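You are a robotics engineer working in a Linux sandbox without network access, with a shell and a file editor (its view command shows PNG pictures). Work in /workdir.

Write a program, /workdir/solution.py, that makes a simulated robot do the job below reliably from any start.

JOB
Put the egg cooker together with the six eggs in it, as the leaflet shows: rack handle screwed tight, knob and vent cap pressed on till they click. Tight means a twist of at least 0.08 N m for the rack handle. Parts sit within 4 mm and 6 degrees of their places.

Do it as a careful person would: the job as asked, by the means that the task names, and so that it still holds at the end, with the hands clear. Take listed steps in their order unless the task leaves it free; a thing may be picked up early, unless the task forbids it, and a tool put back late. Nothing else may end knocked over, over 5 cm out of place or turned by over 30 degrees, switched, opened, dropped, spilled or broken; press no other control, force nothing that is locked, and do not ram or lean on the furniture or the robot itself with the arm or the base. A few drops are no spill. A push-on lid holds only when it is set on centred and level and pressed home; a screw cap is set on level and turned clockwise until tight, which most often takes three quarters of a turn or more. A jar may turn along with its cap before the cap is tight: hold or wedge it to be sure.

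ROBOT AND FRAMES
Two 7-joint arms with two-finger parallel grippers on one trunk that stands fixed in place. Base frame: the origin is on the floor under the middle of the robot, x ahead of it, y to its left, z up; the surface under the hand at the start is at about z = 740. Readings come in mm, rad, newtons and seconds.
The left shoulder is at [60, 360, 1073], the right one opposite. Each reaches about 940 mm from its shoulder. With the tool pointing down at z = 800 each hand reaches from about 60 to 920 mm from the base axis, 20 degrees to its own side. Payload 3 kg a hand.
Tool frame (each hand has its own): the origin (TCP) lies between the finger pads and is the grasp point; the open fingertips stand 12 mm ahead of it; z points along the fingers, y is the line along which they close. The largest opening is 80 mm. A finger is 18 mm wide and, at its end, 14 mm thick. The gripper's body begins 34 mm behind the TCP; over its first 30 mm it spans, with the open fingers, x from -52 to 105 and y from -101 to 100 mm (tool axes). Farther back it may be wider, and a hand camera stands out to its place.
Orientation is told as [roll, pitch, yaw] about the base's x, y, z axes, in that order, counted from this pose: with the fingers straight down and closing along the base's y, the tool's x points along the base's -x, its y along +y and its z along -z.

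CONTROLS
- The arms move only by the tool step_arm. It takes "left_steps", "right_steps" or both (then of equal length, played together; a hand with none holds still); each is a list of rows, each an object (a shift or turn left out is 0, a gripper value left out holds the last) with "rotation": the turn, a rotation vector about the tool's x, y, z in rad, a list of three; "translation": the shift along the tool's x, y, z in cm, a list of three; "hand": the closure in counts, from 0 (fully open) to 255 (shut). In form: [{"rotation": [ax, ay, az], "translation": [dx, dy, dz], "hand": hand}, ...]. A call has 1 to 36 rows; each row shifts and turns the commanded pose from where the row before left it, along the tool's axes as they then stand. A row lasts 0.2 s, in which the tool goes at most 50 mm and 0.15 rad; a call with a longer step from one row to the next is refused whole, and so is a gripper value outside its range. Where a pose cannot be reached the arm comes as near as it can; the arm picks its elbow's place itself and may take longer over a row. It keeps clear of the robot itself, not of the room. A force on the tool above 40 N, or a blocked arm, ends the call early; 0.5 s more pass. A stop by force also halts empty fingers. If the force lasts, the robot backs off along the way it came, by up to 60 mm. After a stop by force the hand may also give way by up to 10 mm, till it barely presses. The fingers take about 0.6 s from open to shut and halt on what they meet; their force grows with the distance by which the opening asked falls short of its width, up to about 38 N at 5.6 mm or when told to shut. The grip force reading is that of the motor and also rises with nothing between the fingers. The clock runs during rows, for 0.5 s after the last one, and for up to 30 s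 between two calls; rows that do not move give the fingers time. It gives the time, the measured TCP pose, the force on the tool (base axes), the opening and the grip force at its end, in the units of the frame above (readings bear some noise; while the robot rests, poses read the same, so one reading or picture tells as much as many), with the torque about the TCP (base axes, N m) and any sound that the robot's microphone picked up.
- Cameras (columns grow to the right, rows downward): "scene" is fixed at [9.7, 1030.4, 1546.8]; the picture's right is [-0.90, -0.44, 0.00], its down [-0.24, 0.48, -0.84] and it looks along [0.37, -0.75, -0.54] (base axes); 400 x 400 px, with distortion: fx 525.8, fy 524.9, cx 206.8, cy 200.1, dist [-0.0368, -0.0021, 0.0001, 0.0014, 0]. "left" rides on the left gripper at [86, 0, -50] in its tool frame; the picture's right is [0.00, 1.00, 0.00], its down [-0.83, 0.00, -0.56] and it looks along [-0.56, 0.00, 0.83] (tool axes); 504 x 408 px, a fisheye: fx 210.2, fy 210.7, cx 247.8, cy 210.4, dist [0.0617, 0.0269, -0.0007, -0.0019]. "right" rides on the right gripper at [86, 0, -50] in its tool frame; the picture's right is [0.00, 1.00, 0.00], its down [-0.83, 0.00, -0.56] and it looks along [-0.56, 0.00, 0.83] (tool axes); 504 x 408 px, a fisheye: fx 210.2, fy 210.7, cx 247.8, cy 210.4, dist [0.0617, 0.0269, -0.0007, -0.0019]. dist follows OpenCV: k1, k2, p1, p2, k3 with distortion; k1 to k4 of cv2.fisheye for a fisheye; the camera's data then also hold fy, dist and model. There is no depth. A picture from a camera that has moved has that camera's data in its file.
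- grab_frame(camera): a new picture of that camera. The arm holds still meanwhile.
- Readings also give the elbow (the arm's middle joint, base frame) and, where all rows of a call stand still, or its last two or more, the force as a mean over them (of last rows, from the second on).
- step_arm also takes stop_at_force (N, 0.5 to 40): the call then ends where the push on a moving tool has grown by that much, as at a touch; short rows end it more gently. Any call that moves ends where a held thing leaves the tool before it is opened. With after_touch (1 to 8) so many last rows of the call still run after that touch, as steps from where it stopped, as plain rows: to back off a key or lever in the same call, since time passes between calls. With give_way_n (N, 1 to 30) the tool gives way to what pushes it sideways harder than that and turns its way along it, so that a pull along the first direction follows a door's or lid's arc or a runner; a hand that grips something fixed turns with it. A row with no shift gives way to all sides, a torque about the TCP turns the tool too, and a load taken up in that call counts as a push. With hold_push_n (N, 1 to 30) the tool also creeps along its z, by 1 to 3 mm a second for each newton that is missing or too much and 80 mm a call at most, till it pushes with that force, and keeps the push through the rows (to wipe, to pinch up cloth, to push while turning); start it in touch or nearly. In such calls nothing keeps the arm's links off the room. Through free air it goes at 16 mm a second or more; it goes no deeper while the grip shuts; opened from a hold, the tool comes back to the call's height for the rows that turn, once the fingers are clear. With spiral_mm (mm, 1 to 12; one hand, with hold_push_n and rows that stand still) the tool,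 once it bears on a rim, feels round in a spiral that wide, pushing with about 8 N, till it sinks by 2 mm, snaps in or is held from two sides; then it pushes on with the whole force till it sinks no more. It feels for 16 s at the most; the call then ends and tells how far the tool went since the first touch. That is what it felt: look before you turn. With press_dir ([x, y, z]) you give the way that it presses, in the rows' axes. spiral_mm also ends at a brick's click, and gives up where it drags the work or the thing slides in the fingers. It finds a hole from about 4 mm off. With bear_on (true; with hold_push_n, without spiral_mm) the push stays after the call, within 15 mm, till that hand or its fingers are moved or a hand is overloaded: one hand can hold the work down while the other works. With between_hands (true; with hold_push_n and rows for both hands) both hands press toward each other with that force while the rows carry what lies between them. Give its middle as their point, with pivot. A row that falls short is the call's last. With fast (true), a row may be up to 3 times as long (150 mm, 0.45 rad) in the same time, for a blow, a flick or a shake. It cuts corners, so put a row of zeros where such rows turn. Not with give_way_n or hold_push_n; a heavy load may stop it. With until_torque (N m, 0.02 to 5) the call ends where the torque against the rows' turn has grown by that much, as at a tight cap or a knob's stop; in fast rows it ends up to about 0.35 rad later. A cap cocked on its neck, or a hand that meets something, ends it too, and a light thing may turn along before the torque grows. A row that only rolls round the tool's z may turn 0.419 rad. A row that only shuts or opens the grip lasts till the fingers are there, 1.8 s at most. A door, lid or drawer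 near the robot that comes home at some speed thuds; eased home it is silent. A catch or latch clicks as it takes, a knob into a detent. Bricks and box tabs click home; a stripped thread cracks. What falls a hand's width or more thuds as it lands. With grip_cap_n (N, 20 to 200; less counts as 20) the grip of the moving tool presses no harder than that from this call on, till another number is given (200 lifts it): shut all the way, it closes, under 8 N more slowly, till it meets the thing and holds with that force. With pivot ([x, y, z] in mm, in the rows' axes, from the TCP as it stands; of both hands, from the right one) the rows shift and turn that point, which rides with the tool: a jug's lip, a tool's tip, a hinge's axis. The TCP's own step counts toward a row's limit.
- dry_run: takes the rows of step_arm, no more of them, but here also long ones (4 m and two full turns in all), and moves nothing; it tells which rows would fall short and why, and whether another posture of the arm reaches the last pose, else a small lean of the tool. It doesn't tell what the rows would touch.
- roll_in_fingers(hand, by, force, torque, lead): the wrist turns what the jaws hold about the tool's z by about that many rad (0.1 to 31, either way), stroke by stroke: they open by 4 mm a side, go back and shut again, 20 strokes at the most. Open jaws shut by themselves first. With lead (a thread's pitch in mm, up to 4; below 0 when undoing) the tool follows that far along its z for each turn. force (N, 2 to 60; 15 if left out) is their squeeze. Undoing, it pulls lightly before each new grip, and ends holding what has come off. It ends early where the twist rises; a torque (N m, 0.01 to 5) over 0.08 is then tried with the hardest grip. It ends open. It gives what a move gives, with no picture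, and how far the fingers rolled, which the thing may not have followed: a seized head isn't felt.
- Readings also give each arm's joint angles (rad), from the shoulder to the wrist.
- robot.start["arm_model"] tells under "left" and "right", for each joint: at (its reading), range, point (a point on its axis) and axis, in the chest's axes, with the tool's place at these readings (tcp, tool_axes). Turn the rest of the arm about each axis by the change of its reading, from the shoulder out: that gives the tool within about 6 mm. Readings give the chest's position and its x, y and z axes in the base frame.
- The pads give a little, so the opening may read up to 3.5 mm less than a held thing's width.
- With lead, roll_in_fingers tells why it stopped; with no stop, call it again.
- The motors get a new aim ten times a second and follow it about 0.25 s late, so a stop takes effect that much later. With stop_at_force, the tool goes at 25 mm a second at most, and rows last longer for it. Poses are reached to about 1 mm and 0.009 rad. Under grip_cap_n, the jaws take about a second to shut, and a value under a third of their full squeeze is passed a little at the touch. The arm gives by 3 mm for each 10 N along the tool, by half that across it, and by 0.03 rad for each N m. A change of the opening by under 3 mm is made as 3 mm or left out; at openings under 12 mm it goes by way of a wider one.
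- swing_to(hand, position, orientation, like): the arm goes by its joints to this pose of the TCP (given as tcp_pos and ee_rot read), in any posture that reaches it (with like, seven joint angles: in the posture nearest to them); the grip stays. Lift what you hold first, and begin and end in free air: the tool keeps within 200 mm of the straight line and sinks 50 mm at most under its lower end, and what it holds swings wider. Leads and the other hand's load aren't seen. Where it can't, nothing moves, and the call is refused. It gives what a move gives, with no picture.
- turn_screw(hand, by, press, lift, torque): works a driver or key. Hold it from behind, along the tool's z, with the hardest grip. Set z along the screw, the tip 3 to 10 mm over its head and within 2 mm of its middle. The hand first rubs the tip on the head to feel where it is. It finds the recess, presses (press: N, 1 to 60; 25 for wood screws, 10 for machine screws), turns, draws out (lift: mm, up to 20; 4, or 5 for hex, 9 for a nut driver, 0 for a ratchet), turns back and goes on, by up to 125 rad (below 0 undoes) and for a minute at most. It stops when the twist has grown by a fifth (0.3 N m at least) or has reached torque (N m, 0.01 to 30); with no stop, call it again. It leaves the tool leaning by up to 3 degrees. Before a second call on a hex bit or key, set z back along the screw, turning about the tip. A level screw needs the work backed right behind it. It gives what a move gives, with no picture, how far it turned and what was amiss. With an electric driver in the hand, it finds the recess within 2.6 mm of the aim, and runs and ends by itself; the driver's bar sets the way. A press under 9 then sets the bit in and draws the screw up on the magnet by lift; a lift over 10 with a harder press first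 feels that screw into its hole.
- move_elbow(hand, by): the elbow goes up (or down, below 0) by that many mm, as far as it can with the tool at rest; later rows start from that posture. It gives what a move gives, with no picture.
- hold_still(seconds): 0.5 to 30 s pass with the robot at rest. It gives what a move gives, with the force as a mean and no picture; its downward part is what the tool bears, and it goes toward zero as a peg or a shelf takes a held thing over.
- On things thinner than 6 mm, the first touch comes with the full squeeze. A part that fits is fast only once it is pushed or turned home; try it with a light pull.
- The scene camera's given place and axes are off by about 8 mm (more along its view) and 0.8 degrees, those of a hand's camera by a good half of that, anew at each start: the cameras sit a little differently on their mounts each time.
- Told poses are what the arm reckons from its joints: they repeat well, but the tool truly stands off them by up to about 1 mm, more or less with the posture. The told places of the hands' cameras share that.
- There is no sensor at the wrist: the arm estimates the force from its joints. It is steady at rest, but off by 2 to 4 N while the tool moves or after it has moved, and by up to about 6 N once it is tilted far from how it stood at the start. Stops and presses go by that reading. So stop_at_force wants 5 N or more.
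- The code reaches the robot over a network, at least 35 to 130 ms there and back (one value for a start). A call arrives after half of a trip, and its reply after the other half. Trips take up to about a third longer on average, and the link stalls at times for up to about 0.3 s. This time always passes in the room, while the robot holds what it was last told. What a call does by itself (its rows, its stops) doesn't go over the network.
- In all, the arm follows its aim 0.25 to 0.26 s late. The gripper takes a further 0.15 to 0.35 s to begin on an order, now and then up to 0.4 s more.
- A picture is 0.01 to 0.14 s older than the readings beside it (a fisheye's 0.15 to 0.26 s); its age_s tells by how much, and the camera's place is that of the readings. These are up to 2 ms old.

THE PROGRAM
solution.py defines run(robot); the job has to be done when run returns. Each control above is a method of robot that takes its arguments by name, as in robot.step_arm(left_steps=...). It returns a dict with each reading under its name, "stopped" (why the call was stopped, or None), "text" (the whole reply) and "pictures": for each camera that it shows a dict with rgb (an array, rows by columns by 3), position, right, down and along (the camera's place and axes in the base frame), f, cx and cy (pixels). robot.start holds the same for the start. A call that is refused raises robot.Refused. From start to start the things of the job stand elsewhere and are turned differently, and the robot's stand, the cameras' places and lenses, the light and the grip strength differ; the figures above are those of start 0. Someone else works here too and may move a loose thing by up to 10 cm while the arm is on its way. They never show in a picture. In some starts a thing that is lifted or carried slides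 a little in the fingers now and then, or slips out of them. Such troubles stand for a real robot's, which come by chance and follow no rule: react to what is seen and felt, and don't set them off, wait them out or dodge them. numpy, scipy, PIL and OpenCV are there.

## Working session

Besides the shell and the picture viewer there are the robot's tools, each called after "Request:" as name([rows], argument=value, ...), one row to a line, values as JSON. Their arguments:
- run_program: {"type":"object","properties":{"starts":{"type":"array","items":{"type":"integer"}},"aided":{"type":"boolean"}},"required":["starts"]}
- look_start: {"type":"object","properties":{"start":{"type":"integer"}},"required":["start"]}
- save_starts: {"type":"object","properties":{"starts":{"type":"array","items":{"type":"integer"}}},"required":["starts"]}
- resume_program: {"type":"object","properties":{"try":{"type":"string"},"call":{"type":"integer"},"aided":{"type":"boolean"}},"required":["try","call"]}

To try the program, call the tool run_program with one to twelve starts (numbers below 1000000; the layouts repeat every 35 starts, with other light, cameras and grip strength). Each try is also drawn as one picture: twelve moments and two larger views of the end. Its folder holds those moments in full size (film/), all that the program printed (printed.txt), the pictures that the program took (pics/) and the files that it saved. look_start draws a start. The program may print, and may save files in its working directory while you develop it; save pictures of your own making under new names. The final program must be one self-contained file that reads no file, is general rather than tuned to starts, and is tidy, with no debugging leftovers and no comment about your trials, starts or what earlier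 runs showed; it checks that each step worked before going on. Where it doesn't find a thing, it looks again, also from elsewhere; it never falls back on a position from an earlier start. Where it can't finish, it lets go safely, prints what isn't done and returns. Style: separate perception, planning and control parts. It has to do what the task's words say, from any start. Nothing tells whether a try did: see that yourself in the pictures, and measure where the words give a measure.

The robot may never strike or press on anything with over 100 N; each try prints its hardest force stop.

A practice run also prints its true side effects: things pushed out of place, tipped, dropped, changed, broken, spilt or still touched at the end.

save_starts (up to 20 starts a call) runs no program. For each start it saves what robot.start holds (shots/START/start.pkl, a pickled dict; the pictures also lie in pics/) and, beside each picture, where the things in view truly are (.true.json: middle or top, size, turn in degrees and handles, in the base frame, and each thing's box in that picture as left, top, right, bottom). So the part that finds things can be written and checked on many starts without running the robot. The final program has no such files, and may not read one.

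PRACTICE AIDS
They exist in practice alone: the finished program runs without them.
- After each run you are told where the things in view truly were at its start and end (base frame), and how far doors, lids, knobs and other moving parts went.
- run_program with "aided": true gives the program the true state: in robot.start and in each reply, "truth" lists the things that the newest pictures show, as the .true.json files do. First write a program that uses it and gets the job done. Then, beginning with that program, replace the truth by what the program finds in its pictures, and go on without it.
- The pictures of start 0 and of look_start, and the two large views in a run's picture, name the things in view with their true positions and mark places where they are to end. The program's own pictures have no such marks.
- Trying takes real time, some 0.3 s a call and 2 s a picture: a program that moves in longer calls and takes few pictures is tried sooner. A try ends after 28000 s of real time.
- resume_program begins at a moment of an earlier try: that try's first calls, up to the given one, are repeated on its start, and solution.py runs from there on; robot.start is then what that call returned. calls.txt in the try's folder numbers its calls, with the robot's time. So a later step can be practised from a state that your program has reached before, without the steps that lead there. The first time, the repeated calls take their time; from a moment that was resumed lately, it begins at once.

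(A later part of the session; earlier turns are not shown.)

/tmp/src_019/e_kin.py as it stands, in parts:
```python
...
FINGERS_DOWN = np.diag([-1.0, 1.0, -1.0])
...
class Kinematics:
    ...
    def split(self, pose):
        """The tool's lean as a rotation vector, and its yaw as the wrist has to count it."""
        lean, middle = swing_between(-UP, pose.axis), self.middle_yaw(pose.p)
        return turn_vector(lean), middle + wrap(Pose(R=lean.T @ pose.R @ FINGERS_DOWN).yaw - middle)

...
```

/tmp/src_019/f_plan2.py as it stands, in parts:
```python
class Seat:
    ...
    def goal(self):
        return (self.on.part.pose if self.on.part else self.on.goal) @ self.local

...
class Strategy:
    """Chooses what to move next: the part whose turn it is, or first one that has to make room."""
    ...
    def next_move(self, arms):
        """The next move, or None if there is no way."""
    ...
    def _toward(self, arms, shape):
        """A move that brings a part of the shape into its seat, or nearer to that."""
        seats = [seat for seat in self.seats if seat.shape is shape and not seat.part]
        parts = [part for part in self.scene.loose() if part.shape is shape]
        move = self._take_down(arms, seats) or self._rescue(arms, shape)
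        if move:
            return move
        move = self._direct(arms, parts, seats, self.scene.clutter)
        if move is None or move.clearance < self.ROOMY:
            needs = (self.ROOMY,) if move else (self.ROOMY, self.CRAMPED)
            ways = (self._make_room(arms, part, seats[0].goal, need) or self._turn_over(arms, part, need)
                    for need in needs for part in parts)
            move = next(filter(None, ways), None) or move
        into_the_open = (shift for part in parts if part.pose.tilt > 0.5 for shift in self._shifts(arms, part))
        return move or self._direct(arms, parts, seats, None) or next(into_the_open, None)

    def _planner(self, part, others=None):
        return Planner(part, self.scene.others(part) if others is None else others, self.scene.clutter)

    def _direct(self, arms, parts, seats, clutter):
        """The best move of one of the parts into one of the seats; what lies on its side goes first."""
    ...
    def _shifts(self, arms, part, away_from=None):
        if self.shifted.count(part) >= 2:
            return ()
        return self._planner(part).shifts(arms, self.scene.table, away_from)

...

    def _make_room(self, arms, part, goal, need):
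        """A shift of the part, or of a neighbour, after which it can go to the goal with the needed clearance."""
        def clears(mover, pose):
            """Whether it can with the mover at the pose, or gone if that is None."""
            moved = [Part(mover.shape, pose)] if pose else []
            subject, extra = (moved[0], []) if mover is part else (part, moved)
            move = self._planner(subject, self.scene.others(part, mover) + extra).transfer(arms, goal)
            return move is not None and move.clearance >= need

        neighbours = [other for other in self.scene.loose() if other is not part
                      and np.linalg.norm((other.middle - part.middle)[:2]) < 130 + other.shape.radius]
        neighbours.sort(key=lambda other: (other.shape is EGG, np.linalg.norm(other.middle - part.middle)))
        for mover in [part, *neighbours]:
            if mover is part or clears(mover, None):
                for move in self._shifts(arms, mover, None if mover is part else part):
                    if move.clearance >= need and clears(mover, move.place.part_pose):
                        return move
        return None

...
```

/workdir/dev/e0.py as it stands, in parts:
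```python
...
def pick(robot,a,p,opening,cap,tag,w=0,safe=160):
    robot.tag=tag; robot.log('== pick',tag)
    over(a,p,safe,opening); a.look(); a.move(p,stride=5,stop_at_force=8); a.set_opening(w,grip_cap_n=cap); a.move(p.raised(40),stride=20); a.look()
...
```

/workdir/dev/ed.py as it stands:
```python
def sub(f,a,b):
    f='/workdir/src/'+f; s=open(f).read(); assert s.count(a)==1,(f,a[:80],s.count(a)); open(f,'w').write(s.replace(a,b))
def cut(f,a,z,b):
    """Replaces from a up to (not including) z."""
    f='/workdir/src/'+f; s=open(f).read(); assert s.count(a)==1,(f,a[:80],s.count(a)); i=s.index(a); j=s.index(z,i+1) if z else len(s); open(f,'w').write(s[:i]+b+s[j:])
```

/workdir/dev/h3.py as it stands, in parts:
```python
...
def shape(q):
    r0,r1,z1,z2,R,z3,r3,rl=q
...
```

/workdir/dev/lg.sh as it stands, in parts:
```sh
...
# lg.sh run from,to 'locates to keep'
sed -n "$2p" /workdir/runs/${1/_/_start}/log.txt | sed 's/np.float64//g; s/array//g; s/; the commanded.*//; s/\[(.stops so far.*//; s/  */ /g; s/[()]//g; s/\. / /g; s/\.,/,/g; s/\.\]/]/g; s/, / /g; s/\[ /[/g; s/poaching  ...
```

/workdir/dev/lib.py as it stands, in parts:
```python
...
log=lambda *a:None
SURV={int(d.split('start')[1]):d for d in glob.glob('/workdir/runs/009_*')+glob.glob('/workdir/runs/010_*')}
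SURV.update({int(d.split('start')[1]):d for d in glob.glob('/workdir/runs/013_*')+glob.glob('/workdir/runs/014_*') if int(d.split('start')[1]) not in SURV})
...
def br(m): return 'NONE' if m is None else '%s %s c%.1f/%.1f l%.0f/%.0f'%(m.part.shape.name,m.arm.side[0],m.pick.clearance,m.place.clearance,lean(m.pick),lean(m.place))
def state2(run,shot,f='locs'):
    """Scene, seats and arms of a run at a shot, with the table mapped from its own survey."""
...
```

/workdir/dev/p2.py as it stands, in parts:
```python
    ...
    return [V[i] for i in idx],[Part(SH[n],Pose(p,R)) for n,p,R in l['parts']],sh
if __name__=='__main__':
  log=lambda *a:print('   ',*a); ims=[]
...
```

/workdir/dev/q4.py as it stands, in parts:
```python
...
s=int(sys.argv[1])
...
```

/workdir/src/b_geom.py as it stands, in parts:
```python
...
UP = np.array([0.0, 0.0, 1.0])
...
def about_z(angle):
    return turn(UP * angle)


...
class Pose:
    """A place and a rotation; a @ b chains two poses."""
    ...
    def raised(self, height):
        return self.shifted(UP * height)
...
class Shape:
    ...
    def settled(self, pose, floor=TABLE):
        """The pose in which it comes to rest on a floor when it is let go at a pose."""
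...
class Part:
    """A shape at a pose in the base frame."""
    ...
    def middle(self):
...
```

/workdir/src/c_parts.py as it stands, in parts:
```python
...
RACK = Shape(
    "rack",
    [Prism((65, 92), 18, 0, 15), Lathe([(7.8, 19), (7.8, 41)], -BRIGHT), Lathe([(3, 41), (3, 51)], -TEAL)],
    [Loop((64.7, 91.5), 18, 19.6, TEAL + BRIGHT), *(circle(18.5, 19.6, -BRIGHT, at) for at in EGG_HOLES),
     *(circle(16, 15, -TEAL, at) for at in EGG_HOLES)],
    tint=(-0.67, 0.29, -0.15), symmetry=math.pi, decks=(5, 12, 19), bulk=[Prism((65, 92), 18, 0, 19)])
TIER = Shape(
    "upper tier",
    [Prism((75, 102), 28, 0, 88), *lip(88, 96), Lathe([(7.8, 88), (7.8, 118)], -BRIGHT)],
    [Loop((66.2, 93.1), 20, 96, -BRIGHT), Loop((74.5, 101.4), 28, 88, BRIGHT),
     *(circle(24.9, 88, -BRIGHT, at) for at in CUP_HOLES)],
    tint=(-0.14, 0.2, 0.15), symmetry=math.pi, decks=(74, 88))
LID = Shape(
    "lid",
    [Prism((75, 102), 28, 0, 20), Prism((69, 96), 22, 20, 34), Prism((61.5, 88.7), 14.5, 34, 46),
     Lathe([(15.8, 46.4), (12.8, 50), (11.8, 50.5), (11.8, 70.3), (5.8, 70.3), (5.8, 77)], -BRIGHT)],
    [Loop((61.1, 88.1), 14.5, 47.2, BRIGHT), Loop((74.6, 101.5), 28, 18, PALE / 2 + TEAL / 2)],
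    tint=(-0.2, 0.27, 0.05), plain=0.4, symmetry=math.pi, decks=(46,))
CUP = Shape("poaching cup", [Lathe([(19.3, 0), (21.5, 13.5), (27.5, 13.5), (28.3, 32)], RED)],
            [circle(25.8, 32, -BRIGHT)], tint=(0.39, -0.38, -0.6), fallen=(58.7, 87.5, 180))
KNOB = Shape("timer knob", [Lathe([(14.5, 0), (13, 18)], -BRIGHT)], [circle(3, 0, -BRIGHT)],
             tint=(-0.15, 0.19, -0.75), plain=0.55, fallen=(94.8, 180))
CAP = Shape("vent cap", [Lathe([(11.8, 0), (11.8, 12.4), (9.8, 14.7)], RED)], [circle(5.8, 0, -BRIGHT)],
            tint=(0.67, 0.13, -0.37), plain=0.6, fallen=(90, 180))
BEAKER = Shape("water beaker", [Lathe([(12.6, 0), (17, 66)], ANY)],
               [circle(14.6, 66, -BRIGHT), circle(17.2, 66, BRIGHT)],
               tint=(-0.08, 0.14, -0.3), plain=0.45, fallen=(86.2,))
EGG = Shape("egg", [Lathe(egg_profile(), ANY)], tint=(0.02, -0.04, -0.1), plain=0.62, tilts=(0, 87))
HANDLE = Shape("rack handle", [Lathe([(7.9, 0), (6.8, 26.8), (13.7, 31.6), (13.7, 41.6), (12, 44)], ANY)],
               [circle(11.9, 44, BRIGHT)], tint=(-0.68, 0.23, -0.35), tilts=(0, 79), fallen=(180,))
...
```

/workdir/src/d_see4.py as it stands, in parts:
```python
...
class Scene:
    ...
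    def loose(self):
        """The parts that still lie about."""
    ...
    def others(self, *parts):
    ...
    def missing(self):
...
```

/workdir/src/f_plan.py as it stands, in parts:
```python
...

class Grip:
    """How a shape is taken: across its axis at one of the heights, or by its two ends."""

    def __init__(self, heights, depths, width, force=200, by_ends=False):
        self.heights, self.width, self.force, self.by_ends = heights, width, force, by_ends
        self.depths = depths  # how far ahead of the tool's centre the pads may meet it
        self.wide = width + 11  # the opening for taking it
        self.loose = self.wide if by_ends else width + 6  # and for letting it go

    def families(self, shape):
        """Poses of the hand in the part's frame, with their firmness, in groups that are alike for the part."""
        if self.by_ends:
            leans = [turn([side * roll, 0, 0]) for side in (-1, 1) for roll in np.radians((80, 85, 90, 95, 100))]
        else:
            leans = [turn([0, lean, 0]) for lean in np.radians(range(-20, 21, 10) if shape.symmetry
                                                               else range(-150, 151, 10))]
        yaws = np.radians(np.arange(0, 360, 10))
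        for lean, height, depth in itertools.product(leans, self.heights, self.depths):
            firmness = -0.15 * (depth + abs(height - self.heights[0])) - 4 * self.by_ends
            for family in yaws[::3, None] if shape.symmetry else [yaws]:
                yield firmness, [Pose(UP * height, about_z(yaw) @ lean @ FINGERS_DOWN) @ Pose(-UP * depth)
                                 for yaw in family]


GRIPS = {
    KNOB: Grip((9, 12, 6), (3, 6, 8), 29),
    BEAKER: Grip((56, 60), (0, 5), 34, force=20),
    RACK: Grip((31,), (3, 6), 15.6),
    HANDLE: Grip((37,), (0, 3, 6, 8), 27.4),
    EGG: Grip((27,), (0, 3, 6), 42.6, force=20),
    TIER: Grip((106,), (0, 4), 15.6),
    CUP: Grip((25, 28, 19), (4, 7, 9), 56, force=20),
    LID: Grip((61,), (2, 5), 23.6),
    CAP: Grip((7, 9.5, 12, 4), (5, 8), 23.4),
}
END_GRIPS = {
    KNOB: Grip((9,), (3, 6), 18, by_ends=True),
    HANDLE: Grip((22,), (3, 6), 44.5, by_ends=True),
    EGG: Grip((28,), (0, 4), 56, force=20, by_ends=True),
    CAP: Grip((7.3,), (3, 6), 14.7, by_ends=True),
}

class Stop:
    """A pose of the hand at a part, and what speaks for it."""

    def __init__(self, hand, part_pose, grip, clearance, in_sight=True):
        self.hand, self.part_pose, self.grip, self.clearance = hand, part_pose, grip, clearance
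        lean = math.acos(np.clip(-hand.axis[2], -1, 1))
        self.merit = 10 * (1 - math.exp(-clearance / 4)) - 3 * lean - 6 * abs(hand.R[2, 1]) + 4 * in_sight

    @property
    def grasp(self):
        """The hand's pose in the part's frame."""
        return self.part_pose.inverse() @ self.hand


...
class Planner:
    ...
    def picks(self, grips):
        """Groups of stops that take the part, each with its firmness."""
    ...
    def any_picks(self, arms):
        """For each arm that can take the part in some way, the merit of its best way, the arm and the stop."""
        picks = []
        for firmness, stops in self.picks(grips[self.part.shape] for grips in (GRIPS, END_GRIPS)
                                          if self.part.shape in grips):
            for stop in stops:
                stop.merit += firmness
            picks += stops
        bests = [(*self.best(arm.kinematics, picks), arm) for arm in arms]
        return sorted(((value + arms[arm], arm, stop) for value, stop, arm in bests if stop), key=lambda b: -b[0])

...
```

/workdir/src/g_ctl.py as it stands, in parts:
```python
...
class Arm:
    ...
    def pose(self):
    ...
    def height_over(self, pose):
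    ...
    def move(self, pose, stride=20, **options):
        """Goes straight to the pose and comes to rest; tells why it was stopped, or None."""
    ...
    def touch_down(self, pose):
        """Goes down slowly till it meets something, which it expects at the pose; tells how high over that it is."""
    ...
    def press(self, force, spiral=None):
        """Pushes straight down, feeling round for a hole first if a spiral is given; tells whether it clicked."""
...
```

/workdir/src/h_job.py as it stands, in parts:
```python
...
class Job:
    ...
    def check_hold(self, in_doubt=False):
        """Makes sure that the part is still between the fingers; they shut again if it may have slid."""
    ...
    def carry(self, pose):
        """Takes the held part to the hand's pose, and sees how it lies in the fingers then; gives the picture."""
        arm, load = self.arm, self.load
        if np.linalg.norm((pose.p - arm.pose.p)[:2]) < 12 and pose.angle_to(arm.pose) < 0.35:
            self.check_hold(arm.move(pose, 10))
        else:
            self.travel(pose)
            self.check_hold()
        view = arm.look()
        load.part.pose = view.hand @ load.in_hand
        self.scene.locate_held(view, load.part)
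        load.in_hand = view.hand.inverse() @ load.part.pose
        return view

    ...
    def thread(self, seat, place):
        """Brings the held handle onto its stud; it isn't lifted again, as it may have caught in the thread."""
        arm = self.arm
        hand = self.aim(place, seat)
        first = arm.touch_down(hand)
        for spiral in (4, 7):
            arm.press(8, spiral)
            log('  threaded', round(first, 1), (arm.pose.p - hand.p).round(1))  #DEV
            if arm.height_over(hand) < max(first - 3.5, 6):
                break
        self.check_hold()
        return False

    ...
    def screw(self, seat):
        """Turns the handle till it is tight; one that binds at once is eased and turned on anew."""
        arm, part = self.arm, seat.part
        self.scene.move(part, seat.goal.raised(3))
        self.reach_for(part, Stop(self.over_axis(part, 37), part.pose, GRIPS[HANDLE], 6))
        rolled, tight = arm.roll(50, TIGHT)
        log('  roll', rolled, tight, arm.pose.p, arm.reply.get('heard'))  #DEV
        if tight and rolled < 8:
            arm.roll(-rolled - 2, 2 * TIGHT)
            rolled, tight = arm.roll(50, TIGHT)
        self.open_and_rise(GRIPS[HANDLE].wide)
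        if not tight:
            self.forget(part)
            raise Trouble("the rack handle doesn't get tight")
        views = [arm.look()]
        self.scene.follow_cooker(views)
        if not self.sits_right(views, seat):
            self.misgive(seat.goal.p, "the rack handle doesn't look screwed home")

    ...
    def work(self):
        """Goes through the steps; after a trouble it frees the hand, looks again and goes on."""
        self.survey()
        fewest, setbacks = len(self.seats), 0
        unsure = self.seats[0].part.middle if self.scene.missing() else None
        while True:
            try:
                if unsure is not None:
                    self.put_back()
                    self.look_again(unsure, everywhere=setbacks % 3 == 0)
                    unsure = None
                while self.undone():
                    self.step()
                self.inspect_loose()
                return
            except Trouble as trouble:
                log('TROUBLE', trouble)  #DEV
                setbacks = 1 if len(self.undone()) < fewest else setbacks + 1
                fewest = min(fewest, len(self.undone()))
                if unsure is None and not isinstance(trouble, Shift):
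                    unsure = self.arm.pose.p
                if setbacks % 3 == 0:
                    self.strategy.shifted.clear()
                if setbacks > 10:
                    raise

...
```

```bash
cd /workdir && cat src/d_see3.py
```

```text
def learn_table_tint(views):
    """Takes the commonest yellowish colour of the work area as the table top's."""
    grid = np.mgrid[400:800:8, -450:350:8, TABLE:TABLE + 1].reshape(3, -1).T
    tints = np.concatenate([view.tints(grid[view.sees(grid)]) for view in views])
    mode = np.median(tints[tints[:, 1] < np.median(tints[:, 1])], axis=0)
    for _ in range(10):
        mode = np.average(tints, 0, np.exp(-0.5 * np.sum(((tints - mode) / (0.04, 0.07, 0.3)) ** 2, 1)))
    views[0].mount.table_tint += mode


def likeness(tints, shape, shaded=False):
    """How well colours suit a shape, from 0 to 1; in the hand's shade they are darker and duller."""
    offset = (tints - shape.tint) / (np.array([0.08, 0.1, 0.35]) + 0.3 * np.abs(shape.tint))
    if shaded:
        offset = offset / (1.5, 2.5, 4 if offset[2] < 0 else 1.2)
    return np.exp(-0.5 * np.sum(offset ** 2, -1))


def colour_of(views, part, others):
    """The part's usual tint in the pictures, taken well inside its outline."""
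    skin = part.pose.to_world(part.shape.skin[::1 + len(part.shape.skin) // 300])
    inside = skin + 3 * unit(part.middle - skin)
    tints = np.concatenate([view.tints(inside[view.sees(skin, [part, *others])]) for view in views])
    return np.median(tints, axis=0) if len(tints) else part.shape.tint


def edge_support(views, part, others):
    """How much of the part's edges the pictures show, all round it, from 0 to 1; None if it is hidden."""
    matched, expected = np.zeros(6), np.zeros(6)
    for match in (EdgeMatch(view, part, others, 2.5) for view in views if view.faces(part)):
        if match.count:
            sector = (np.arctan2(match.slope[:, 1], match.slope[:, 0]) * 3 / math.pi % 6).astype(int) % 6
            tolerance = np.maximum(1.5, 1.2 * np.linalg.norm(match.slope, axis=1))
            matched += np.bincount(sector, match.weights(tolerance), 6)
            expected += np.bincount(sector, match.share, 6)
    if expected.sum() < 4:
        return None
    return np.average(np.sqrt(matched / (expected + 1e-6)), weights=np.minimum(expected, 2)) ** 2


def exposure(views, part, others):
    """The largest share of the part's edges that one of the pictures can show."""
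    edges = [part.pose.to_world(part.shape.edges(part.pose.to_local(view.camera.p))[0]) for view in views]
    return max((view.sees(points, [part, *others]).mean() for view, points in zip(views, edges) if len(points)),
               default=0)


def support(views, part, others, shaded=False):
    """How well edges and colours bear out that the part is at its pose, from 0 to 1; None if it is hidden."""
    edges = edge_support(views, part, others)
    if edges is None:
        return None
    colour = likeness(colour_of(views, part, others), part.shape, shaded) ** 0.5
    return edges * colour * (roundness(views, part, others) if part.shape is EGG and not shaded else 1)


def novelty(views, part, others):
    """From 1 where the part's edges in the pictures are its own, to 0 where they are mostly those of the others."""
    own, total = 0, 1e-6
    for view in views:
        match = EdgeMatch(view, part, others, 2.5)
        if match.count:
            weights = match.weights(1.5)
            total += weights.sum()
            for other in others:
                if other.distance(part.middle[None])[0] < part.shape.reach + 60:
                    known = EdgeMatch(view, other, [o for o in others if o is not other], 2.5)
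                    if known.count:
                        gaps = match.found[:, None] - known.found
                        same = ((np.linalg.norm(gaps, axis=2) < 5) & (np.abs(np.sum(gaps * known.across, 2)) < 1.5)
                                & (np.abs(match.across @ known.across.T) > 0.85) & (known.strength > 0.05))
                        weights = weights * ~same.any(1)
            own += weights.sum()
    return np.clip((own / total - 0.2) / 0.4, 0, 1)


def roundness(views, egg, others):
    """Whether the egg's place is shaded like a ball lit from above, from 0 to 1."""
    points = egg.pose.to_world(EGG.skin)
    normals = unit((EGG.skin - EGG.middle) * (1, 1, 0.57)) @ egg.pose.R.T
    scores = []
    for view in views:
        seen = view.sees(points, others) & (np.sum(normals * unit(view.camera.p - points), 1) > 0.35)
        if seen.sum() > 30:
            terms = np.column_stack([normals[seen], np.ones(seen.sum())])
            brightness = view.tints(points[seen])[:, 2]
            light = np.linalg.lstsq(terms, brightness, rcond=None)[0]
            scores.append(np.clip(light[2] / (0.15 + 3 * np.std(brightness - terms @ light)), 0, 1))
    return np.median(scores) if scores else 0.5


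def pointedness(views, egg, others):
    """How clearly the outline of a lying egg tapers the way that its axis points; below 0 for the other way."""
    total = 0
    for match in (EdgeMatch(view, egg, others, 2.5) for view in views):
        if match.count > 20:
            outward = np.sum(match.slope * ((match.local * (1, 1, 0)) @ egg.pose.R.T), 1)
            upending = 2 * EGG_TAPER * outward * (match.local[:, 2] / EGG.middle[2] - 1)
            slopes = np.column_stack([upending, match.motion_slopes(egg.middle) @ doubt(2, 0.1),
                                      np.full(match.count, 0.5)])
            misses, change = match.misses(), np.zeros(8)
            for tolerance in (2, 1, 0.6, 0.6):
                weights = match.weights(math.inf) / (0.4 * (1 + ((misses - slopes @ change) / tolerance) ** 2)) ** 2
                normal = slopes.T @ (slopes * weights[:, None]) + np.diag([0.01] + [1] * 7)
                change = np.linalg.solve(normal, slopes.T @ (weights * misses))
            total += np.clip(1 - 2 * change[0], -2, 2) / np.linalg.inv(normal)[0, 0] ** 2
    return total


def snap(views, part, others, reach, axes=np.eye(3)[:2], fineness=12, width=1):
    """Shifts the part, by up to reach along the axes, to where its edges fit best; tells how well they do."""
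    steps = np.indices((2 * fineness + 1,) * len(axes)).reshape(len(axes), -1).T / fineness - 1
    steps = steps[np.linalg.norm(steps, axis=1) <= 1]
    matches = [match for match in (EdgeMatch(view, part, others, 1) for view in views if view.faces(part))
               if match.count]
    votes = sum(match.votes(reach * steps @ axes, width) for match in matches)
    votes = votes * (1 - 0.1 * np.sum(steps ** 2, 1)) - 1e-6 * np.sum(steps ** 2, 1)
    part.pose = part.pose.shifted(reach * steps[np.argmax(votes)] @ axes)
    return votes.max() / (sum(match.share.sum() for match in matches) + 10)


class TopView:
    """Pictures laid over each other as if seen from straight above, for finding parts on the table."""

    def __init__(self, views, low, high, cell, blur=1.0):
        self.views, self.cell, self.blur = views, cell, blur
        self.xy = np.dstack(np.mgrid[low[0]:high[0]:cell, low[1]:high[1]:cell])
        self._levels, self._edge_maps = {}, {}

    def level(self, z):
        """Each view's weight and tints for the cells of a level plane."""
        if z not in self._levels:
            points = np.dstack([self.xy, np.full(self.xy.shape[:2], TABLE + z)])
            weights, tints = [], []
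            for view in self.views:
                clear = cv2.erode(view.sample(view.project(points), view.clear), np.ones((5, 5)))
                weights.append((clear > 0.99) * unit(view.camera.p - points)[..., 2].astype(np.float32) ** 8)
                tints.append(view.tints(points))
            self._levels[z] = np.array(weights) / (np.sum(weights, 0) + 0.01), np.array(tints)
        return self._levels[z]

    def edge_maps(self, z, cue):
        """Two maps of the edges at a height: their direction, or its double if the cue has no sign."""
        if (z, *cue) not in self._edge_maps:
            total = 0
            to_logs = np.array([[2, -1, -1], [-1, -1, 2], [3, 3, 3]], np.float32) / 3
            for weight, tints in zip(*self.level(z)):
                logs = cv2.GaussianBlur(tints @ to_logs, (0, 0), self.blur)
                dx, dy = np.gradient(logs @ cue.astype(np.float32) if cue.any() else logs, axis=(0, 1))
                if cue.any():
                    maps = -np.array([dx, dy]) / (np.hypot(dx, dy) + 0.04 / self.blur)
                else:
                    xx, xy, yy = (np.sum(a * b, -1) for a, b in ((dx, dx), (dx, dy), (dy, dy)))
                    maps = np.array([xx - yy, 2 * xy]) / (xx + yy + (0.04 / self.blur) ** 2)
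                total = total + weight * maps
            self._edge_maps[(z, *cue)] = total
        return self._edge_maps[(z, *cue)]

    def _gather(self, image, offsets, factors):
        """For each cell, the sum of the image's values at the offsets from it, times the factors."""
        cells = np.round(offsets[:, :2] / self.cell).astype(int)
        size = np.abs(cells).max()
        kernel = np.zeros((2 * size + 1,) * 2, np.float32)
        np.add.at(kernel, tuple((cells + size).T), factors)
        return cv2.filter2D(image, -1, kernel, borderType=cv2.BORDER_CONSTANT)

    def places(self, shape, tilt, count, others=(), floor=0):
        """The likeliest poses for a shape that rests at that tilt and height, clear of the others."""
        rest = shape.resting(tilt).raised(floor)
        points, _, normals, cues = shape.edges(rest.to_local(UP * 3000))
        points, normals = rest.to_world(points), normals @ rest.R.T
        skin = rest.to_world(shape.skin)

        def in_sight(places):
            above = places[:, None] + UP * np.arange(3.0, 2 * shape.reach, 3)[:, None]
            return shape.distance(rest.to_local(above)).min(1) > -0.6

        kept = in_sight(points)
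        points, normals, cues = points[kept], unit(normals[kept] * (1, 1, 0)), cues[kept]
        if shape is EGG:  # its top is brighter than its flank, which shows even where its outline doesn't
            points = np.concatenate([points, points * (0.7, 0.7, 1) + 17 * UP])
            normals, cues = np.tile(normals, (2, 1)), np.concatenate([cues, cues + BRIGHT])
        skin = skin[skin[:, 2] < points[:, 2].max() + 20]
        skin = skin[::1 + len(skin) // 400]
        skin = skin[in_sight(skin)]
        step = 10
        groups = np.column_stack([np.round(points[:, 2] / step) * step, cues])
        weights, tints = self.level(round(np.median(skin[:, 2]) / step) * step)
        colour = np.sum(weights * likeness(tints, shape), 0).astype(np.float32)
        sweep = shape.symmetry or (2 * math.pi if math.sin(tilt) > 0.1 else 0)
        yaws = np.linspace(0, sweep, 1 + round(sweep * shape.reach / (2.5 * self.cell * self.blur)), endpoint=False)
        scores = []
        for yaw in yaws:
            R = about_z(yaw)
            angles = np.arctan2(normals[:, 1], normals[:, 0]) + yaw
            edges = 0
            for group in np.unique(groups, axis=0):
                mine = (groups == group).all(1)
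                angle = angles[mine] * (1 if group[1:].any() else 2)
                for image, factors in zip(self.edge_maps(group[0], group[1:]), (np.cos(angle), np.sin(angle))):
                    edges = edges + self._gather(image, points[mine] @ R.T, factors / len(points))
            scores.append(np.maximum(edges, 0) * self._gather(colour, skin @ R.T, 1 / len(skin)))
        score, yaw = np.max(scores, 0), yaws[np.argmax(scores, 0)]
        middles = np.dstack([self.xy, np.full(score.shape, TABLE + rest.to_world(shape.middle)[2])])
        peaks = (score == ndimage.maximum_filter(score, round(24 / self.cell))) & (score > 0.01)
        for other in others:
            peaks[peaks] = other.distance(middles[peaks]) > 1
        order = np.argsort(-score[peaks])[:count]
        return [Pose.flat(*xy, TABLE, angle) @ rest for xy, angle in zip(self.xy[peaks][order], yaw[peaks][order])]


def sliding(shape, slack, rise=0):
    """The doubt of a part that may be shifted and turned on what it rests on."""
    return doubt([slack, slack, rise], [0, 0, slack / shape.reach])


def on_table(shape, slack):
    """The doubt of a part on the table; an egg may stand a little higher, in its tray."""
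    return sliding(shape, slack, 2.5 if shape is EGG else 0)


def tumbled(shape):
    """The doubt of a part that may lean on something."""
    return doubt(4, 8 / shape.reach)


def rocking(lever, angle, slack):
    """The doubt of a round part that may lean in its seat, about a point that is lever mm under its middle."""
    matrix = doubt(slack, (angle, angle, 0))
    matrix[1, 3], matrix[0, 4] = -lever * angle, lever * angle
    return matrix


def search(top, shape, others, count=1, floor=0, fallen=False):
    """Finds of a shape at a height over the table, clear of the others, as (support, part)."""
    finds = []
    leaning = () if shape.symmetry or shape is EGG else (0.7, 2.3)
    for tilt in (*shape.all_tilts, *leaning) if fallen else shape.tilts:
        for pose in top.places(shape, tilt, count + 3, others, floor):
            part = Part(shape, pose)
            views = sorted((view for view in top.views if view.sees(part.middle[None])[0]),
                           key=lambda view: -unit(view.camera.p - part.middle)[2])[:5]
            if fallen:
                part.pose = pose.raised(6)
                snap(views, part, others, 14, np.eye(3), 6)
                fit(views, [part], [tumbled(shape)], others, (4, 3, 2))
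            else:
                snap(views, part, others, 4 * top.cell)
                fit(views, [part], [on_table(shape, 2 * top.cell)], others, (3, 2, 2))
            score = support(views, part, others) or 0
            finds.append((score * novelty(views, part, others) if fallen and score > 0.1 else score, part))
    return finds


def best_finds(finds, others):
    """The best supported of the finds that overlap neither each other nor the other parts, the best first."""
    best = []
    for score, part in sorted(finds, key=lambda find: -find[0]):
        if not part.overlaps([*others, *(other for _, other in best)]):
            best.append((score, part))
    return best


def attitudes(part):
    """The part, turned about its middle in all the ways in which it may have come to lie."""
    tilts = np.radians((0, 12, 26) if part.shape.symmetry else np.arange(0, 91 if part.shape is EGG else 181, 22.5))
    level = part.pose.turned(swing_between(part.pose.axis, UP), part.middle)
    return [Part(part.shape, level.turned(turn(tilt * about_z(yaw)[:, 0]), part.middle)) for tilt in tilts
            for yaw in np.linspace(0, 2 * math.pi, 1 + round(15 * math.sin(tilt) ** 0.7), endpoint=False)]


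def identify(views, guess, others):
    """The best supported way in which a part may lie near a guess, as (support, part)."""
    def fitted(part, doubts, spans):
        fit(views, [part], [doubts], others, spans)
        score = 0 if part.overlaps(others) else support(views, part, others, shaded=True) or 0
        return score and score * novelty(views, part, others), part

    def best(starts):
        return max((fitted(part, tumbled(shape), (7, 5, 3, 2)) for part in starts), key=lambda find: find[0])

    shape, starts = guess.shape, attitudes(guess)
    votes = [snap(views, part, others, 18, np.eye(3), 6, 2.5) for part in starts]
    score, part = best([Part(shape, guess.pose)] + [starts[index] for index in np.argsort(votes)[-10:]])
    if shape is RACK:  # its rows of holes look alike
        score, part = best(Part(shape, part.pose @ Pose([0, y, 0])) for _, y in EGG_HOLES[::2])
    resting = fitted(Part(shape, shape.settled(part.pose)), sliding(shape, 2, 0.5), (3, 2))
    if resting[0] > score - 0.03 and resting[1].pose.angle_to(part.pose) < 0.12:
        score, part = resting
    if part.shape is EGG and 0.6 < part.pose.tilt:
        ends = [part, part.upended()]
        for egg in ends:
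            fit(views, [egg], [doubt(2, 0.05)], others, (3, 2))
        part = max(ends, key=lambda egg: pointedness(views, egg, others))
        log('  ENDS', [round(pointedness(views, egg, others)) for egg in ends], part.pose.axis.round(2))  #DEV
    return score, part


def map_table(views, parts, cells):
    """Which cells of the table's plane belong to the table, and which of them hold some other, low thing."""
    points = np.column_stack([cells.reshape(-1, 2), np.full(cells.size // 2, TABLE + 8)])
    bare, cluttered = np.zeros(len(points)), np.zeros(len(points))
    for view in views:
        weight = unit(view.camera.p - points)[:, 2] ** 8
        near = np.flatnonzero(weight > 0.02)
        near = near[view.sees(points[near], parts)]
        tints = view.tints(points[near])
        wooden = np.sum((tints[:, :2] / (0.11, 0.17)) ** 2, 1) < 1
        lit = tints[:, 2] > -1.1
        bare[near] += weight[near] * (wooden & lit)
        cluttered[near] += weight[near] * (~wooden & lit)
    bare, cluttered = (a.reshape(cells.shape[:2]) for a in (bare > cluttered, cluttered > 2 * bare))
    labels, _ = ndimage.label(ndimage.binary_opening(bare, np.ones((3, 3))))
    largest = np.argwhere(labels == 1 + np.argmax(np.bincount(labels.ravel())[1:]))
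    table = cv2.fillConvexPoly(np.zeros(bare.shape, np.uint8), cv2.convexHull(largest[:, ::-1].astype(np.int32)), 1) > 0
    return table, ndimage.binary_opening(cluttered & ndimage.binary_erosion(table, iterations=5), np.ones((4, 4)))
```

```bash
cd /workdir && cp -r src /tmp/src_020 && cat dev/t3.py && cat > /tmp/e9.py <<'EOF'
exec(open('/workdir/dev/ed.py').read())
cut('h_job.py','        first = arm.touch_down(hand)\n','        self.check_hold()\n        return False','''        first = arm.touch_down(hand)
        for spiral in (4, 7):
            if arm.height_over(hand) > max(first - 3.5, seat.entry / 2):
                arm.press(8, spiral)
        log('  threaded', round(first, 1), (arm.pose.p - hand.p).round(1))  #DEV
''')
sub('h_job.py','self.scene.move(part, seat.goal.raised(3))','self.scene.move(part, Pose([*part.pose.p[:2], seat.goal.p[2] + 3]))')
sub('h_job.py','''        fewest, setbacks = len(self.seats), 0
''','''        fewest, setbacks, shifted = len(self.seats), 0, False
''')
sub('h_job.py','''                if unsure is None and not isinstance(trouble, Shift):
''','''                shifted = isinstance(trouble, Shift) and not (shifted and setbacks > 1)
                if unsure is None and not shifted:
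''')
cut('f_plan.py','class Grip:','class Stop:','''class Grip:
    """How a shape is taken: at one of the heights on its axis, with the fingers closing across that or aslant."""

    def __init__(self, heights, depths, width, force=200, slants=(0,)):
        self.heights, self.width, self.force = heights, width, force
        self.depths = depths  # how far ahead of the tool's centre the pads may meet it
        self.slants = slants  # in degrees; at 90 it is taken by its two ends
        self.wide = width + 11  # the opening for taking it
        self.loose = self.wide if slants[0] else width + 6  # and for letting it go

    def families(self, shape):
        """Poses of the hand in the part's frame, with their firmness, in groups that are alike for the part."""
        slants = sorted({side * slant for side in (-1, 1) for slant in self.slants})
        leans = (0,) if self.slants is BY_ENDS else range(-20, 21, 10) if shape.symmetry else range(-150, 151, 10)
        yaws = np.radians(np.arange(0, 360, 10))
        for slant, lean, height, depth in itertools.product(slants, leans, self.heights, self.depths):
            R = Rotation.from_euler("yx", (lean, slant), degrees=True).as_matrix() @ FINGERS_DOWN
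            firmness = -0.15 * (depth + abs(height - self.heights[0])) - 4 * (slant != 0)
            for family in yaws[::3, None] if shape.symmetry else [yaws]:
                yield firmness, [Pose(UP * height, about_z(yaw) @ R) @ Pose(-UP * depth) for yaw in family]


GRIPS = {
    KNOB: Grip((9, 12, 6), (3, 6, 8), 29),
    BEAKER: Grip((56, 60), (0, 5), 34, force=20),
    RACK: Grip((31,), (3, 6), 15.6),
    HANDLE: Grip((37,), (0, 3, 6, 8), 27.4),
    EGG: Grip((27,), (0, 3, 6), 42.6, force=20),
    TIER: Grip((106,), (0, 4), 15.6),
    CUP: Grip((25, 28, 19), (4, 7, 9), 56, force=20),
    LID: Grip((61,), (2, 5), 23.6),
    CAP: Grip((7, 9.5, 12, 4), (5, 8), 23.4),
}
# Grips that only serve to fetch a part out of an awkward place.
BY_ENDS = (80, 85, 90, 95, 100)
SPARE_GRIPS = {
    KNOB: [Grip((9,), (3, 6), 18, slants=BY_ENDS)],
    BEAKER: [Grip((33,), (6, 10), 66, 20, BY_ENDS)],
    HANDLE: [Grip((22,), (3, 6), 44.5, slants=BY_ENDS)],
    EGG: [Grip((28,), (0, 4), 56, 20, BY_ENDS), Grip((28,), (3,), 53, 20, (60,)), Grip((28,), (3,), 46.5, 20, (30,))],
    CUP: [Grip((16,), (17, 21), 32, 20, BY_ENDS)],
    CAP: [Grip((7.3,), (3, 6), 14.7, slants=BY_ENDS)],
}


''')
sub('f_plan.py','''self.picks(grips[self.part.shape] for grips in (GRIPS, END_GRIPS)
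                                          if self.part.shape in grips):''','''self.picks([GRIPS[self.part.shape], *SPARE_GRIPS.get(self.part.shape, ())]):''')
sub('f_plan2.py','''        into_the_open = (shift for part in parts if part.pose.tilt > 0.5 for shift in self._shifts(arms, part))
        return move or self._direct(arms, parts, seats, None) or next(into_the_open, None)
''','''        into_the_open = (shift for part in parts if part.pose.tilt > 0.3 for shift in self._shifts(arms, part))
        dug_out = (shift for part in parts for shift in self._dig_out(arms, part))
        return move or next(into_the_open, None) or self._direct(arms, parts, seats, None) or next(dug_out, None)
''')
sub('f_plan2.py','''        neighbours = [other for other in self.scene.loose() if other is not part
                      and np.linalg.norm((other.middle - part.middle)[:2]) < 130 + other.shape.radius]
        neighbours.sort(key=lambda other: (other.shape is EGG, np.linalg.norm(other.middle - part.middle)))
        for mover in [part, *neighbours]:
''','''        for mover in [part, *sorted(self._neighbours(part), key=lambda other: other.shape is EGG)]:
''')
sub('f_plan2.py','''    def _make_room(self''','''    def _neighbours(self, part):
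        """The loose parts that may be in the hand's way at a part, the nearest first."""
        def gap(other):
            return np.linalg.norm((other.skin - part.middle)[:, :2], axis=1).min()

        return sorted((other for other in self.scene.loose() if other is not part and gap(other) < 130), key=gap)

    def _dig_out(self, arms, part):
        """Shifts of the neighbours of a part that could be taken but for them."""
        neighbours = self._neighbours(part)
        if self._planner(part, self.scene.others(part, *neighbours)).any_picks(arms):
            for other in neighbours:
                yield from self._shifts(arms, other, part)

    def _make_room(self''')
sub('d_see3.py','''    return table, ndimage.binary_opening(cluttered & ndimage.binary_erosion(table, iterations=5), np.ones((4, 4)))''','''    cluttered = ndimage.binary_opening(cluttered & ndimage.binary_erosion(table, iterations=5), np.ones((4, 4)))
    return table, ndimage.binary_closing(cluttered, cv2.getStructuringElement(cv2.MORPH_ELLIPSE, (19, 19)))''')
EOF
python3 /tmp/e9.py; grep -n "END_GRIPS\|by_ends" src/*.py dev/*.py | head
```

```text
exec(open('/workdir/dev/lib.py').read())
def br(m): return 'NONE' if m is None else '%s c%.1f/%.1f l%.0f/%.0f'%(m.arm.side[0],m.pick.clearance,m.place.clearance,lean(m.pick),lean(m.place))
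for s in eval(sys.argv[1]):
    P,bare,cl,arms,steps=world(s); sc=Scene(); sc.parts=P; sc.table=bare; sc.clutter=cl; t0=time.time(); o=[]
    seats=leaflet_steps(); seats[0].part=sc.of(BASE)[0]; st=Strategy(sc,seats); last=None; tm=0
    while not all(x.part for x in seats):
        t1=time.time(); m=st.next_move({a:1.0*(a is last) for a in arms}); tm=max(tm,time.time()-t1)
        if m is None: o.append('STUCK at '+next(x for x in seats if not x.part).shape.name); break
        last=m.arm
        if m.seat:
            if m.clearance<3: o.append('['+m.part.shape.name[-6:]+' '+br(m)+']')
            m.part.pose=m.seat.goal; m.seat.part=m.part; m.part.on=m.seat.on.part
        else:
            o.append('%s%s %s %s->%s;'%(m.part.shape.name[-6:],'E' if m.pick.grip.by_ends else '',br(m),m.part.middle[:2].round(),m.place.part_pose.to_world(m.part.shape.middle).round())); m.part.pose=m.place.part_pose
    print(s,'%.0fs max %.0fs'%(time.time()-t0,tm),' '.join(o),flush=True)
dev/q4.py:19:            q=Part(m.part.shape,m.place.part_pose); o.append('%s%s %s tilt%.0f drop%.0f;'%(m.part.shape.name[-6:],'E' if m.pick.grip.by_ends else '',br(m),np.degrees(q.pose.tilt),q.floor-TABLE)); m.part.pose=q.shape.settled(q.pose)
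dev/t3.py:14:            o.append('%s%s %s %s->%s;'%(m.part.shape.name[-6:],'E' if m.pick.grip.by_ends else '',br(m),m.part.middle[:2].round(),m.place.part_pose.to_world(m.part.shape.middle).round())); m.part.pose=m.place.part_pose
dev/t8.py:11:    n=[sum(len(st) for _,st in pl.picks([g[p.shape]])) for g in (GRIPS,END_GRIPS) if p.shape in g]
dev/t8.py:12:    print(s,p.middle.round(),n,[(a.side,st.clearance,round(lean(st)),st.grip.by_ends) for _,a,st in pl.any_picks(arms)])
dev/t9.py:11:    for name,g in (('side',GRIPS),('end',END_GRIPS)):
dev/t9.py:13:    print('  any',[(round(v,1),a.side,x.clearance,x.grip.by_ends,round(lean(x))) for v,a,x in pl.any_picks(arms)])
```

```bash
cd /workdir && for r in 020_43 020_44 020_49 020_52 020_48 020_47 020_45; do echo "== $r"; grep -n "EXAMINED\|no way" runs/${r/_/_start}/log.txt | sed 's/np.float64//g; s/  */ /g' | cut -c1-100 | awk '!s[substr($0,index($0,":"),30)]++' | head -8; done
```

```text
== 020_43
180:> EXAMINED egg 0.26 [763. -86. 765.] [772.7 -83.1 763.1] 106
190:> EXAMINED egg 0.31 [728. 76. 772.] [731.4 79.3 772.2] 82
200:> EXAMINED egg 0.33 [727. 157. 762.] [718.4 148.8 763.4] 96
247:> EXAMINED egg 0.81 [574. -12. 814.] [575.4 -13.3 813.8] 36
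319:> EXAMINED egg 0.81 [ 657. -210. 758.] [ 655.7 -214. 761.2] 95
412:> EXAMINED egg 0.74 [724. -80. 763.] [724.1 -80.1 767.2] 0
449:> EXAMINED egg 0.75 [721. -7. 762.] [721. -6.9 761. ] 95
== 020_44
261:> EXAMINED egg 0.77 [ 714. -259. 765.] [ 716. -259.1 761.4] 98
325:> EXAMINED egg 0.76 [ 538. -135. 757.] [ 536.9 -134.4 761.4] 83
389:> EXAMINED egg 0.65 [497. 240. 765.] [498.6 240.2 761.6] 99
423:> EXAMINED egg 0.65 [487. 227. 765.] [488. 226.8 762. ] 99
451:> TROUBLE there is no way to go on with the egg
473:> EXAMINED egg 0.19 [ 614. -105. 758.] [ 627.3 -112.6 759.2] 78
485:> EXAMINED egg 0.19 [522. 258. 756.] [519.2 263.9 745.9] 41
497:> EXAMINED egg 0.29 [729. 161. 763.] [744.8 158.4 769. ] 27
== 020_49
206:> EXAMINED egg 0.69 [570. -50. 821.] [574.2 -45.8 818.9] 98
246:> EXAMINED egg 0.27 [ 626. -128. 773.] [ 634.6 -136. 773.6] 105
295:> EXAMINED egg 0.78 [492. 49. 812.] [495. 52. 815.7] 46
409:> EXAMINED egg 0.77 [ 493. -122. 773.] [ 493.2 -122.3 771.2] 34
420:> EXAMINED egg 0.74 [ 421. -185. 774.] [ 420. -186.3 772.5] 1
431:> EXAMINED egg 0.73 [ 421. -251. 770.] [ 421.3 -249.3 772.3] 2
481:> EXAMINED egg 0.76 [580. -28. 821.] [580.6 -26.9 820.9] 97
494:> EXAMINED egg 0.65 [ 796. -259. 767.] [ 791.2 -258.9 762.5] 95
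== 020_52
59:> EXAMINED timer knob 0.72 [788. 94. 750.] [787.5 94.6 748.3] 0
209:> EXAMINED egg 0.72 [ 376. -163. 762.] [ 375.7 -162.1 761.5] 95
273:> EXAMINED egg 0.81 [491. 55. 815.] [490.4 55.5 814.3] 66
340:> EXAMINED egg 0.77 [ 433. -253. 773.] [ 433.3 -252.5 772.5] 73
390:> EXAMINED poaching cup 0.62 [637. 7. 763.] [636.5 14.4 756.5] 0
479:> EXAMINED egg 0.74 [425. -87. 769.] [424.8 -86.2 768.5] 0
511:> TROUBLE there is no way to go on with the egg
531:> EXAMINED poaching cup 0.54 [629. 17. 761.] [637.4 15.5 755.4] 0
== 020_48
94:> EXAMINED water beaker 0.67 [ 506. -286. 776.] [ 507.6 -286.5 773.8] 0
179:> EXAMINED rack handle 0.49 [441. -13. 753.] [440. -12.2 752.1] 79
188:> EXAMINED rack handle 0.43 [469. -19. 754.] [467.2 -18. 765.8] 130
199:> EXAMINED rack handle 0.34 [517. -89. 804.] [517.5 -89.1 809.9] 135
241:> TROUBLE there is no way to go on with the rack handle
263:> EXAMINED rack handle 0.61 [441. -14. 754.] [440.8 -12.4 753.1] 79
324:> EXAMINED rack handle 0.63 [441. -15. 755.] [440.6 -12.7 753.1] 79
347:> EXAMINED rack handle 0.65 [441. -13. 754.] [440.5 -12.6 753. ] 79
== 020_47
94:> EXAMINED water beaker 0.4 [ 414. -115. 759.] [ 409.6 -118.3 759.2] 108
103:> EXAMINED water beaker 0.32 [419. -85. 783.] [412.2 -98.7 783. ] 135
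113:> EXAMINED water beaker 0.31 [398. -88. 782.] [400.8 -94.2 781.1] 135
125:> EXAMINED rack handle 0.66 [ 393. -109. 750.] [ 393.4 -107.5 752.9] 79
176:> EXAMINED water beaker 0.36 [427. -97. 761.] [ 434.5 -110.9 764.3] 113
187:> EXAMINED water beaker 0.24 [699. 402. 778.] [695. 397.6 781.3] 114
196:> EXAMINED water beaker 0.25 [414. 403. 761.] [413.1 399.5 750.5] 132
236:> EXAMINED rack 0.63 [529. 50. 813.] [529.1 50. 813.1] 5
== 020_45
179:> EXAMINED egg 0.86 [566. -56. 815.] [565.4 -57. 815.3] 119
214:> EXAMINED egg 0.8 [ 464. -225. 765.] [ 463.7 -224.3 761.9] 96
270:> EXAMINED egg 0.66 [ 764. -293. 756.] [ 760. -295.5 767.8] 0
308:> EXAMINED egg 0.79 [677. -62. 764.] [676.6 -61.8 762.7] 111
382:> EXAMINED egg 0.77 [ 409. -343. 771.] [ 408.8 -342.3 772. ] 20
```

```bash
cd /workdir && sed -i "s/m.pick.grip.by_ends/m.pick.grip.slants[0]/" dev/t3.py dev/q4.py && cat > dev/q5.py <<'EOF'
exec(open('/workdir/dev/lib.py').read())
def sim(sc,seats,arms,n=5):
    st=Strategy(sc,seats); o=[]
    for k in range(n):
        t=time.time(); m=st.next_move(arms); t=time.time()-t
        if m is None: o.append('STUCK %.0fs'%t); break
        q=Part(m.part.shape,m.place.part_pose)
        o.append('%s s%d %s t%.0f->%s t%.0f %.0fs;'%(br(m),m.pick.grip.slants[0],m.part.middle.round(),np.degrees(m.part.pose.tilt),'SEAT' if m.seat else q.middle.round(),np.degrees(q.pose.tilt),t))
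        if m.seat: m.part.pose=m.seat.goal; m.seat.part=m.part; m.part.on=m.seat.on.part
        else: m.part.pose=q.shape.settled(q.pose)
        if all(x.part for x in seats[:11]): break
    return '\n   '.join(o)
def at(run,line):
    L=open('/workdir/runs/'+run.replace('_','_start')+'/log.txt').read().split('\n')[:line]
    return int([l for l in L if ' shot ' in l][-1].split()[2])
if __name__=='__main__':
  for a in sys.argv[1:]:
    run,line=a.split(':')[:2]; sc,seats,arms=state2(run,at(run,int(line)),'exam')
    print(a,[(p.shape.name,p.middle.round(),round(np.degrees(p.pose.tilt))) for p in sc.parts[:1]],'missing',[s.name for s in sc.missing()],'seated',sum(x.part is not None for x in seats)); print('  ',sim(sc,seats,arms),flush=True)
EOF
export OMP_NUM_THREADS=1; (python3 dev/q5.py 020_43:319 020_44:261 020_45:308 020_47:236 > /tmp/o1 2>&1 &  python3 dev/q5.py 020_49:494 020_49:481 020_52:273 020_48:263 > /tmp/o2 2>&1; wait); cat /tmp/o1 /tmp/o2 | sed 's/  */ /g; s/\. / /g; s/\.\]/]/g'
```

```text
020_43:319 [('egg', array([ 656., -214., 761]), 95)] missing [] seated 6
 egg r c4.5/4.5 l10/10 s0 [ 602 -248 771] t0->SEAT t0 9s;
 egg r c6.0/12.0 l0/0 s0 [ 534 -182 771] t0->SEAT t0 1s;
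 egg l c6.0/6.0 l0/0 s0 [ 530 -244 771] t0->SEAT t0 1s;
 egg r c6.0/12.0 l0/0 s0 [ 527 -305 771] t0->SEAT t0 0s;
 egg r c4.5/9.0 l4/9 s60 [ 656 -214 761] t95->[ 490 -150 761] t87 1s;
020_44:261 [('egg', array([ 716., -259., 761]), 98)] missing [] seated 7
 egg r c6.0/12.0 l0/0 s0 [ 581 -188 771] t0->SEAT t0 5s;
 egg r c6.0/6.0 l0/0 s0 [ 569 -310 771] t0->SEAT t0 1s;
 egg r c6.0/12.0 l0/0 s0 [ 646 -255 771] t0->SEAT t0 0s;
 egg r c12.0/18.0 l3/13 s60 [ 716 -259 761] t98->[535 255 761] t87 2s;
 egg l c18.0/4.5 l47/40 s0 [535 255 761] t87->SEAT t0 0s;
020_45:308 [('egg', array([677., -62., 763]), 111)] missing [] seated 6
 egg r c6.0/12.0 l0/0 s0 [ 419 -408 770] t0->SEAT t0 8s;
 egg r c4.5/6.0 l0/0 s0 [ 489 -399 769] t0->SEAT t0 2s;
 egg r c9.0/18.0 l2/8 s80 [ 464 -224 762] t96->[385 135 761] t87 26s;
 egg r c18.0/4.5 l17/70 s0 [385 135 761] t87->SEAT t0 2s;
 poaching cup r c18.0/18.0 l0/0 s0 [ 661 -155 756] t0->[445 165 756] t0 14s;
020_47:236 [('rack', array([529., 50., 813]), 5)] missing [] seated 2
 rack l c18.0/18.0 l5/10 s0 [529 50 813] t5->[430 315 766] t0 0s;
 rack l c18.0/18.0 l0/0 s0 [430 315 766] t0->SEAT t0 13s;
 rack handle r c1.5/18.0 l11/11 s80 [ 394 -107 753] t79->[400 240 752] t79 9s;
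 rack handle r c18.0/18.0 l1/80 s0 [400 240 752] t79->SEAT t0 5s;
 egg r c12.0/6.0 l20/20 s0 [666 -71 768] t0->SEAT t0 6s;
020_49:494 [('egg', array([ 791., -259., 763]), 95)] missing [] seated 3
 rack handle r c12.0/18.0 l1/0 s0 [541 8 843] t1->[520 240 762] t0 1s;
 rack r c6.0/3.0 l0/0 s0 [540 9 806] t0->SEAT t0 0s;
 egg l c12.0/18.0 l1/0 s0 [507 7 814] t1->[430 330 768] t0 0s;
 egg l c12.0/18.0 l3/8 s80 [581 -27 821] t97->[550 330 761] t87 1s;
 rack handle l c18.0/18.0 l0/0 s0 [520 240 762] t0->SEAT t0 7s;
020_49:481 [('egg', array([581., -27., 821]), 97)] missing ['egg'] seated 3
 egg r c12.0/18.0 l3/8 s60 [581 -27 821] t97->[505 300 761] t87 1s;
 rack handle r c18.0/18.0 l1/0 s0 [541 8 843] t1->[370 345 762] t0 1s;
 rack r c6.0/3.0 l0/0 s0 [540 9 806] t0->SEAT t0 0s;
 egg l c12.0/12.0 l1/0 s0 [507 7 814] t1->[550 195 768] t0 1s;
 rack handle r c18.0/18.0 l0/0 s0 [370 345 762] t0->SEAT t0 7s;
020_52:273 [('egg', array([490., 56., 814]), 66)] missing [] seated 6
 egg l c6.0/12.0 l0/0 s0 [ 435 -188 770] t0->SEAT t0 8s;
 egg l c6.0/6.0 l0/0 s0 [ 432 -250 771] t0->SEAT t0 2s;
 egg l c6.0/12.0 l0/0 s0 [ 506 -190 771] t0->SEAT t0 2s;
 egg r c6.0/6.0 l0/0 s0 [ 502 -315 771] t0->SEAT t0 1s;
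 STUCK 4s
020_48:263 [('rack handle', array([441., -12., 753]), 79)] missing [] seated 4
 vent cap r c12.0/18.0 l10/10 s0 [480 20 747] t0->[505 120 747] t0 13s;
 STUCK 4s
```

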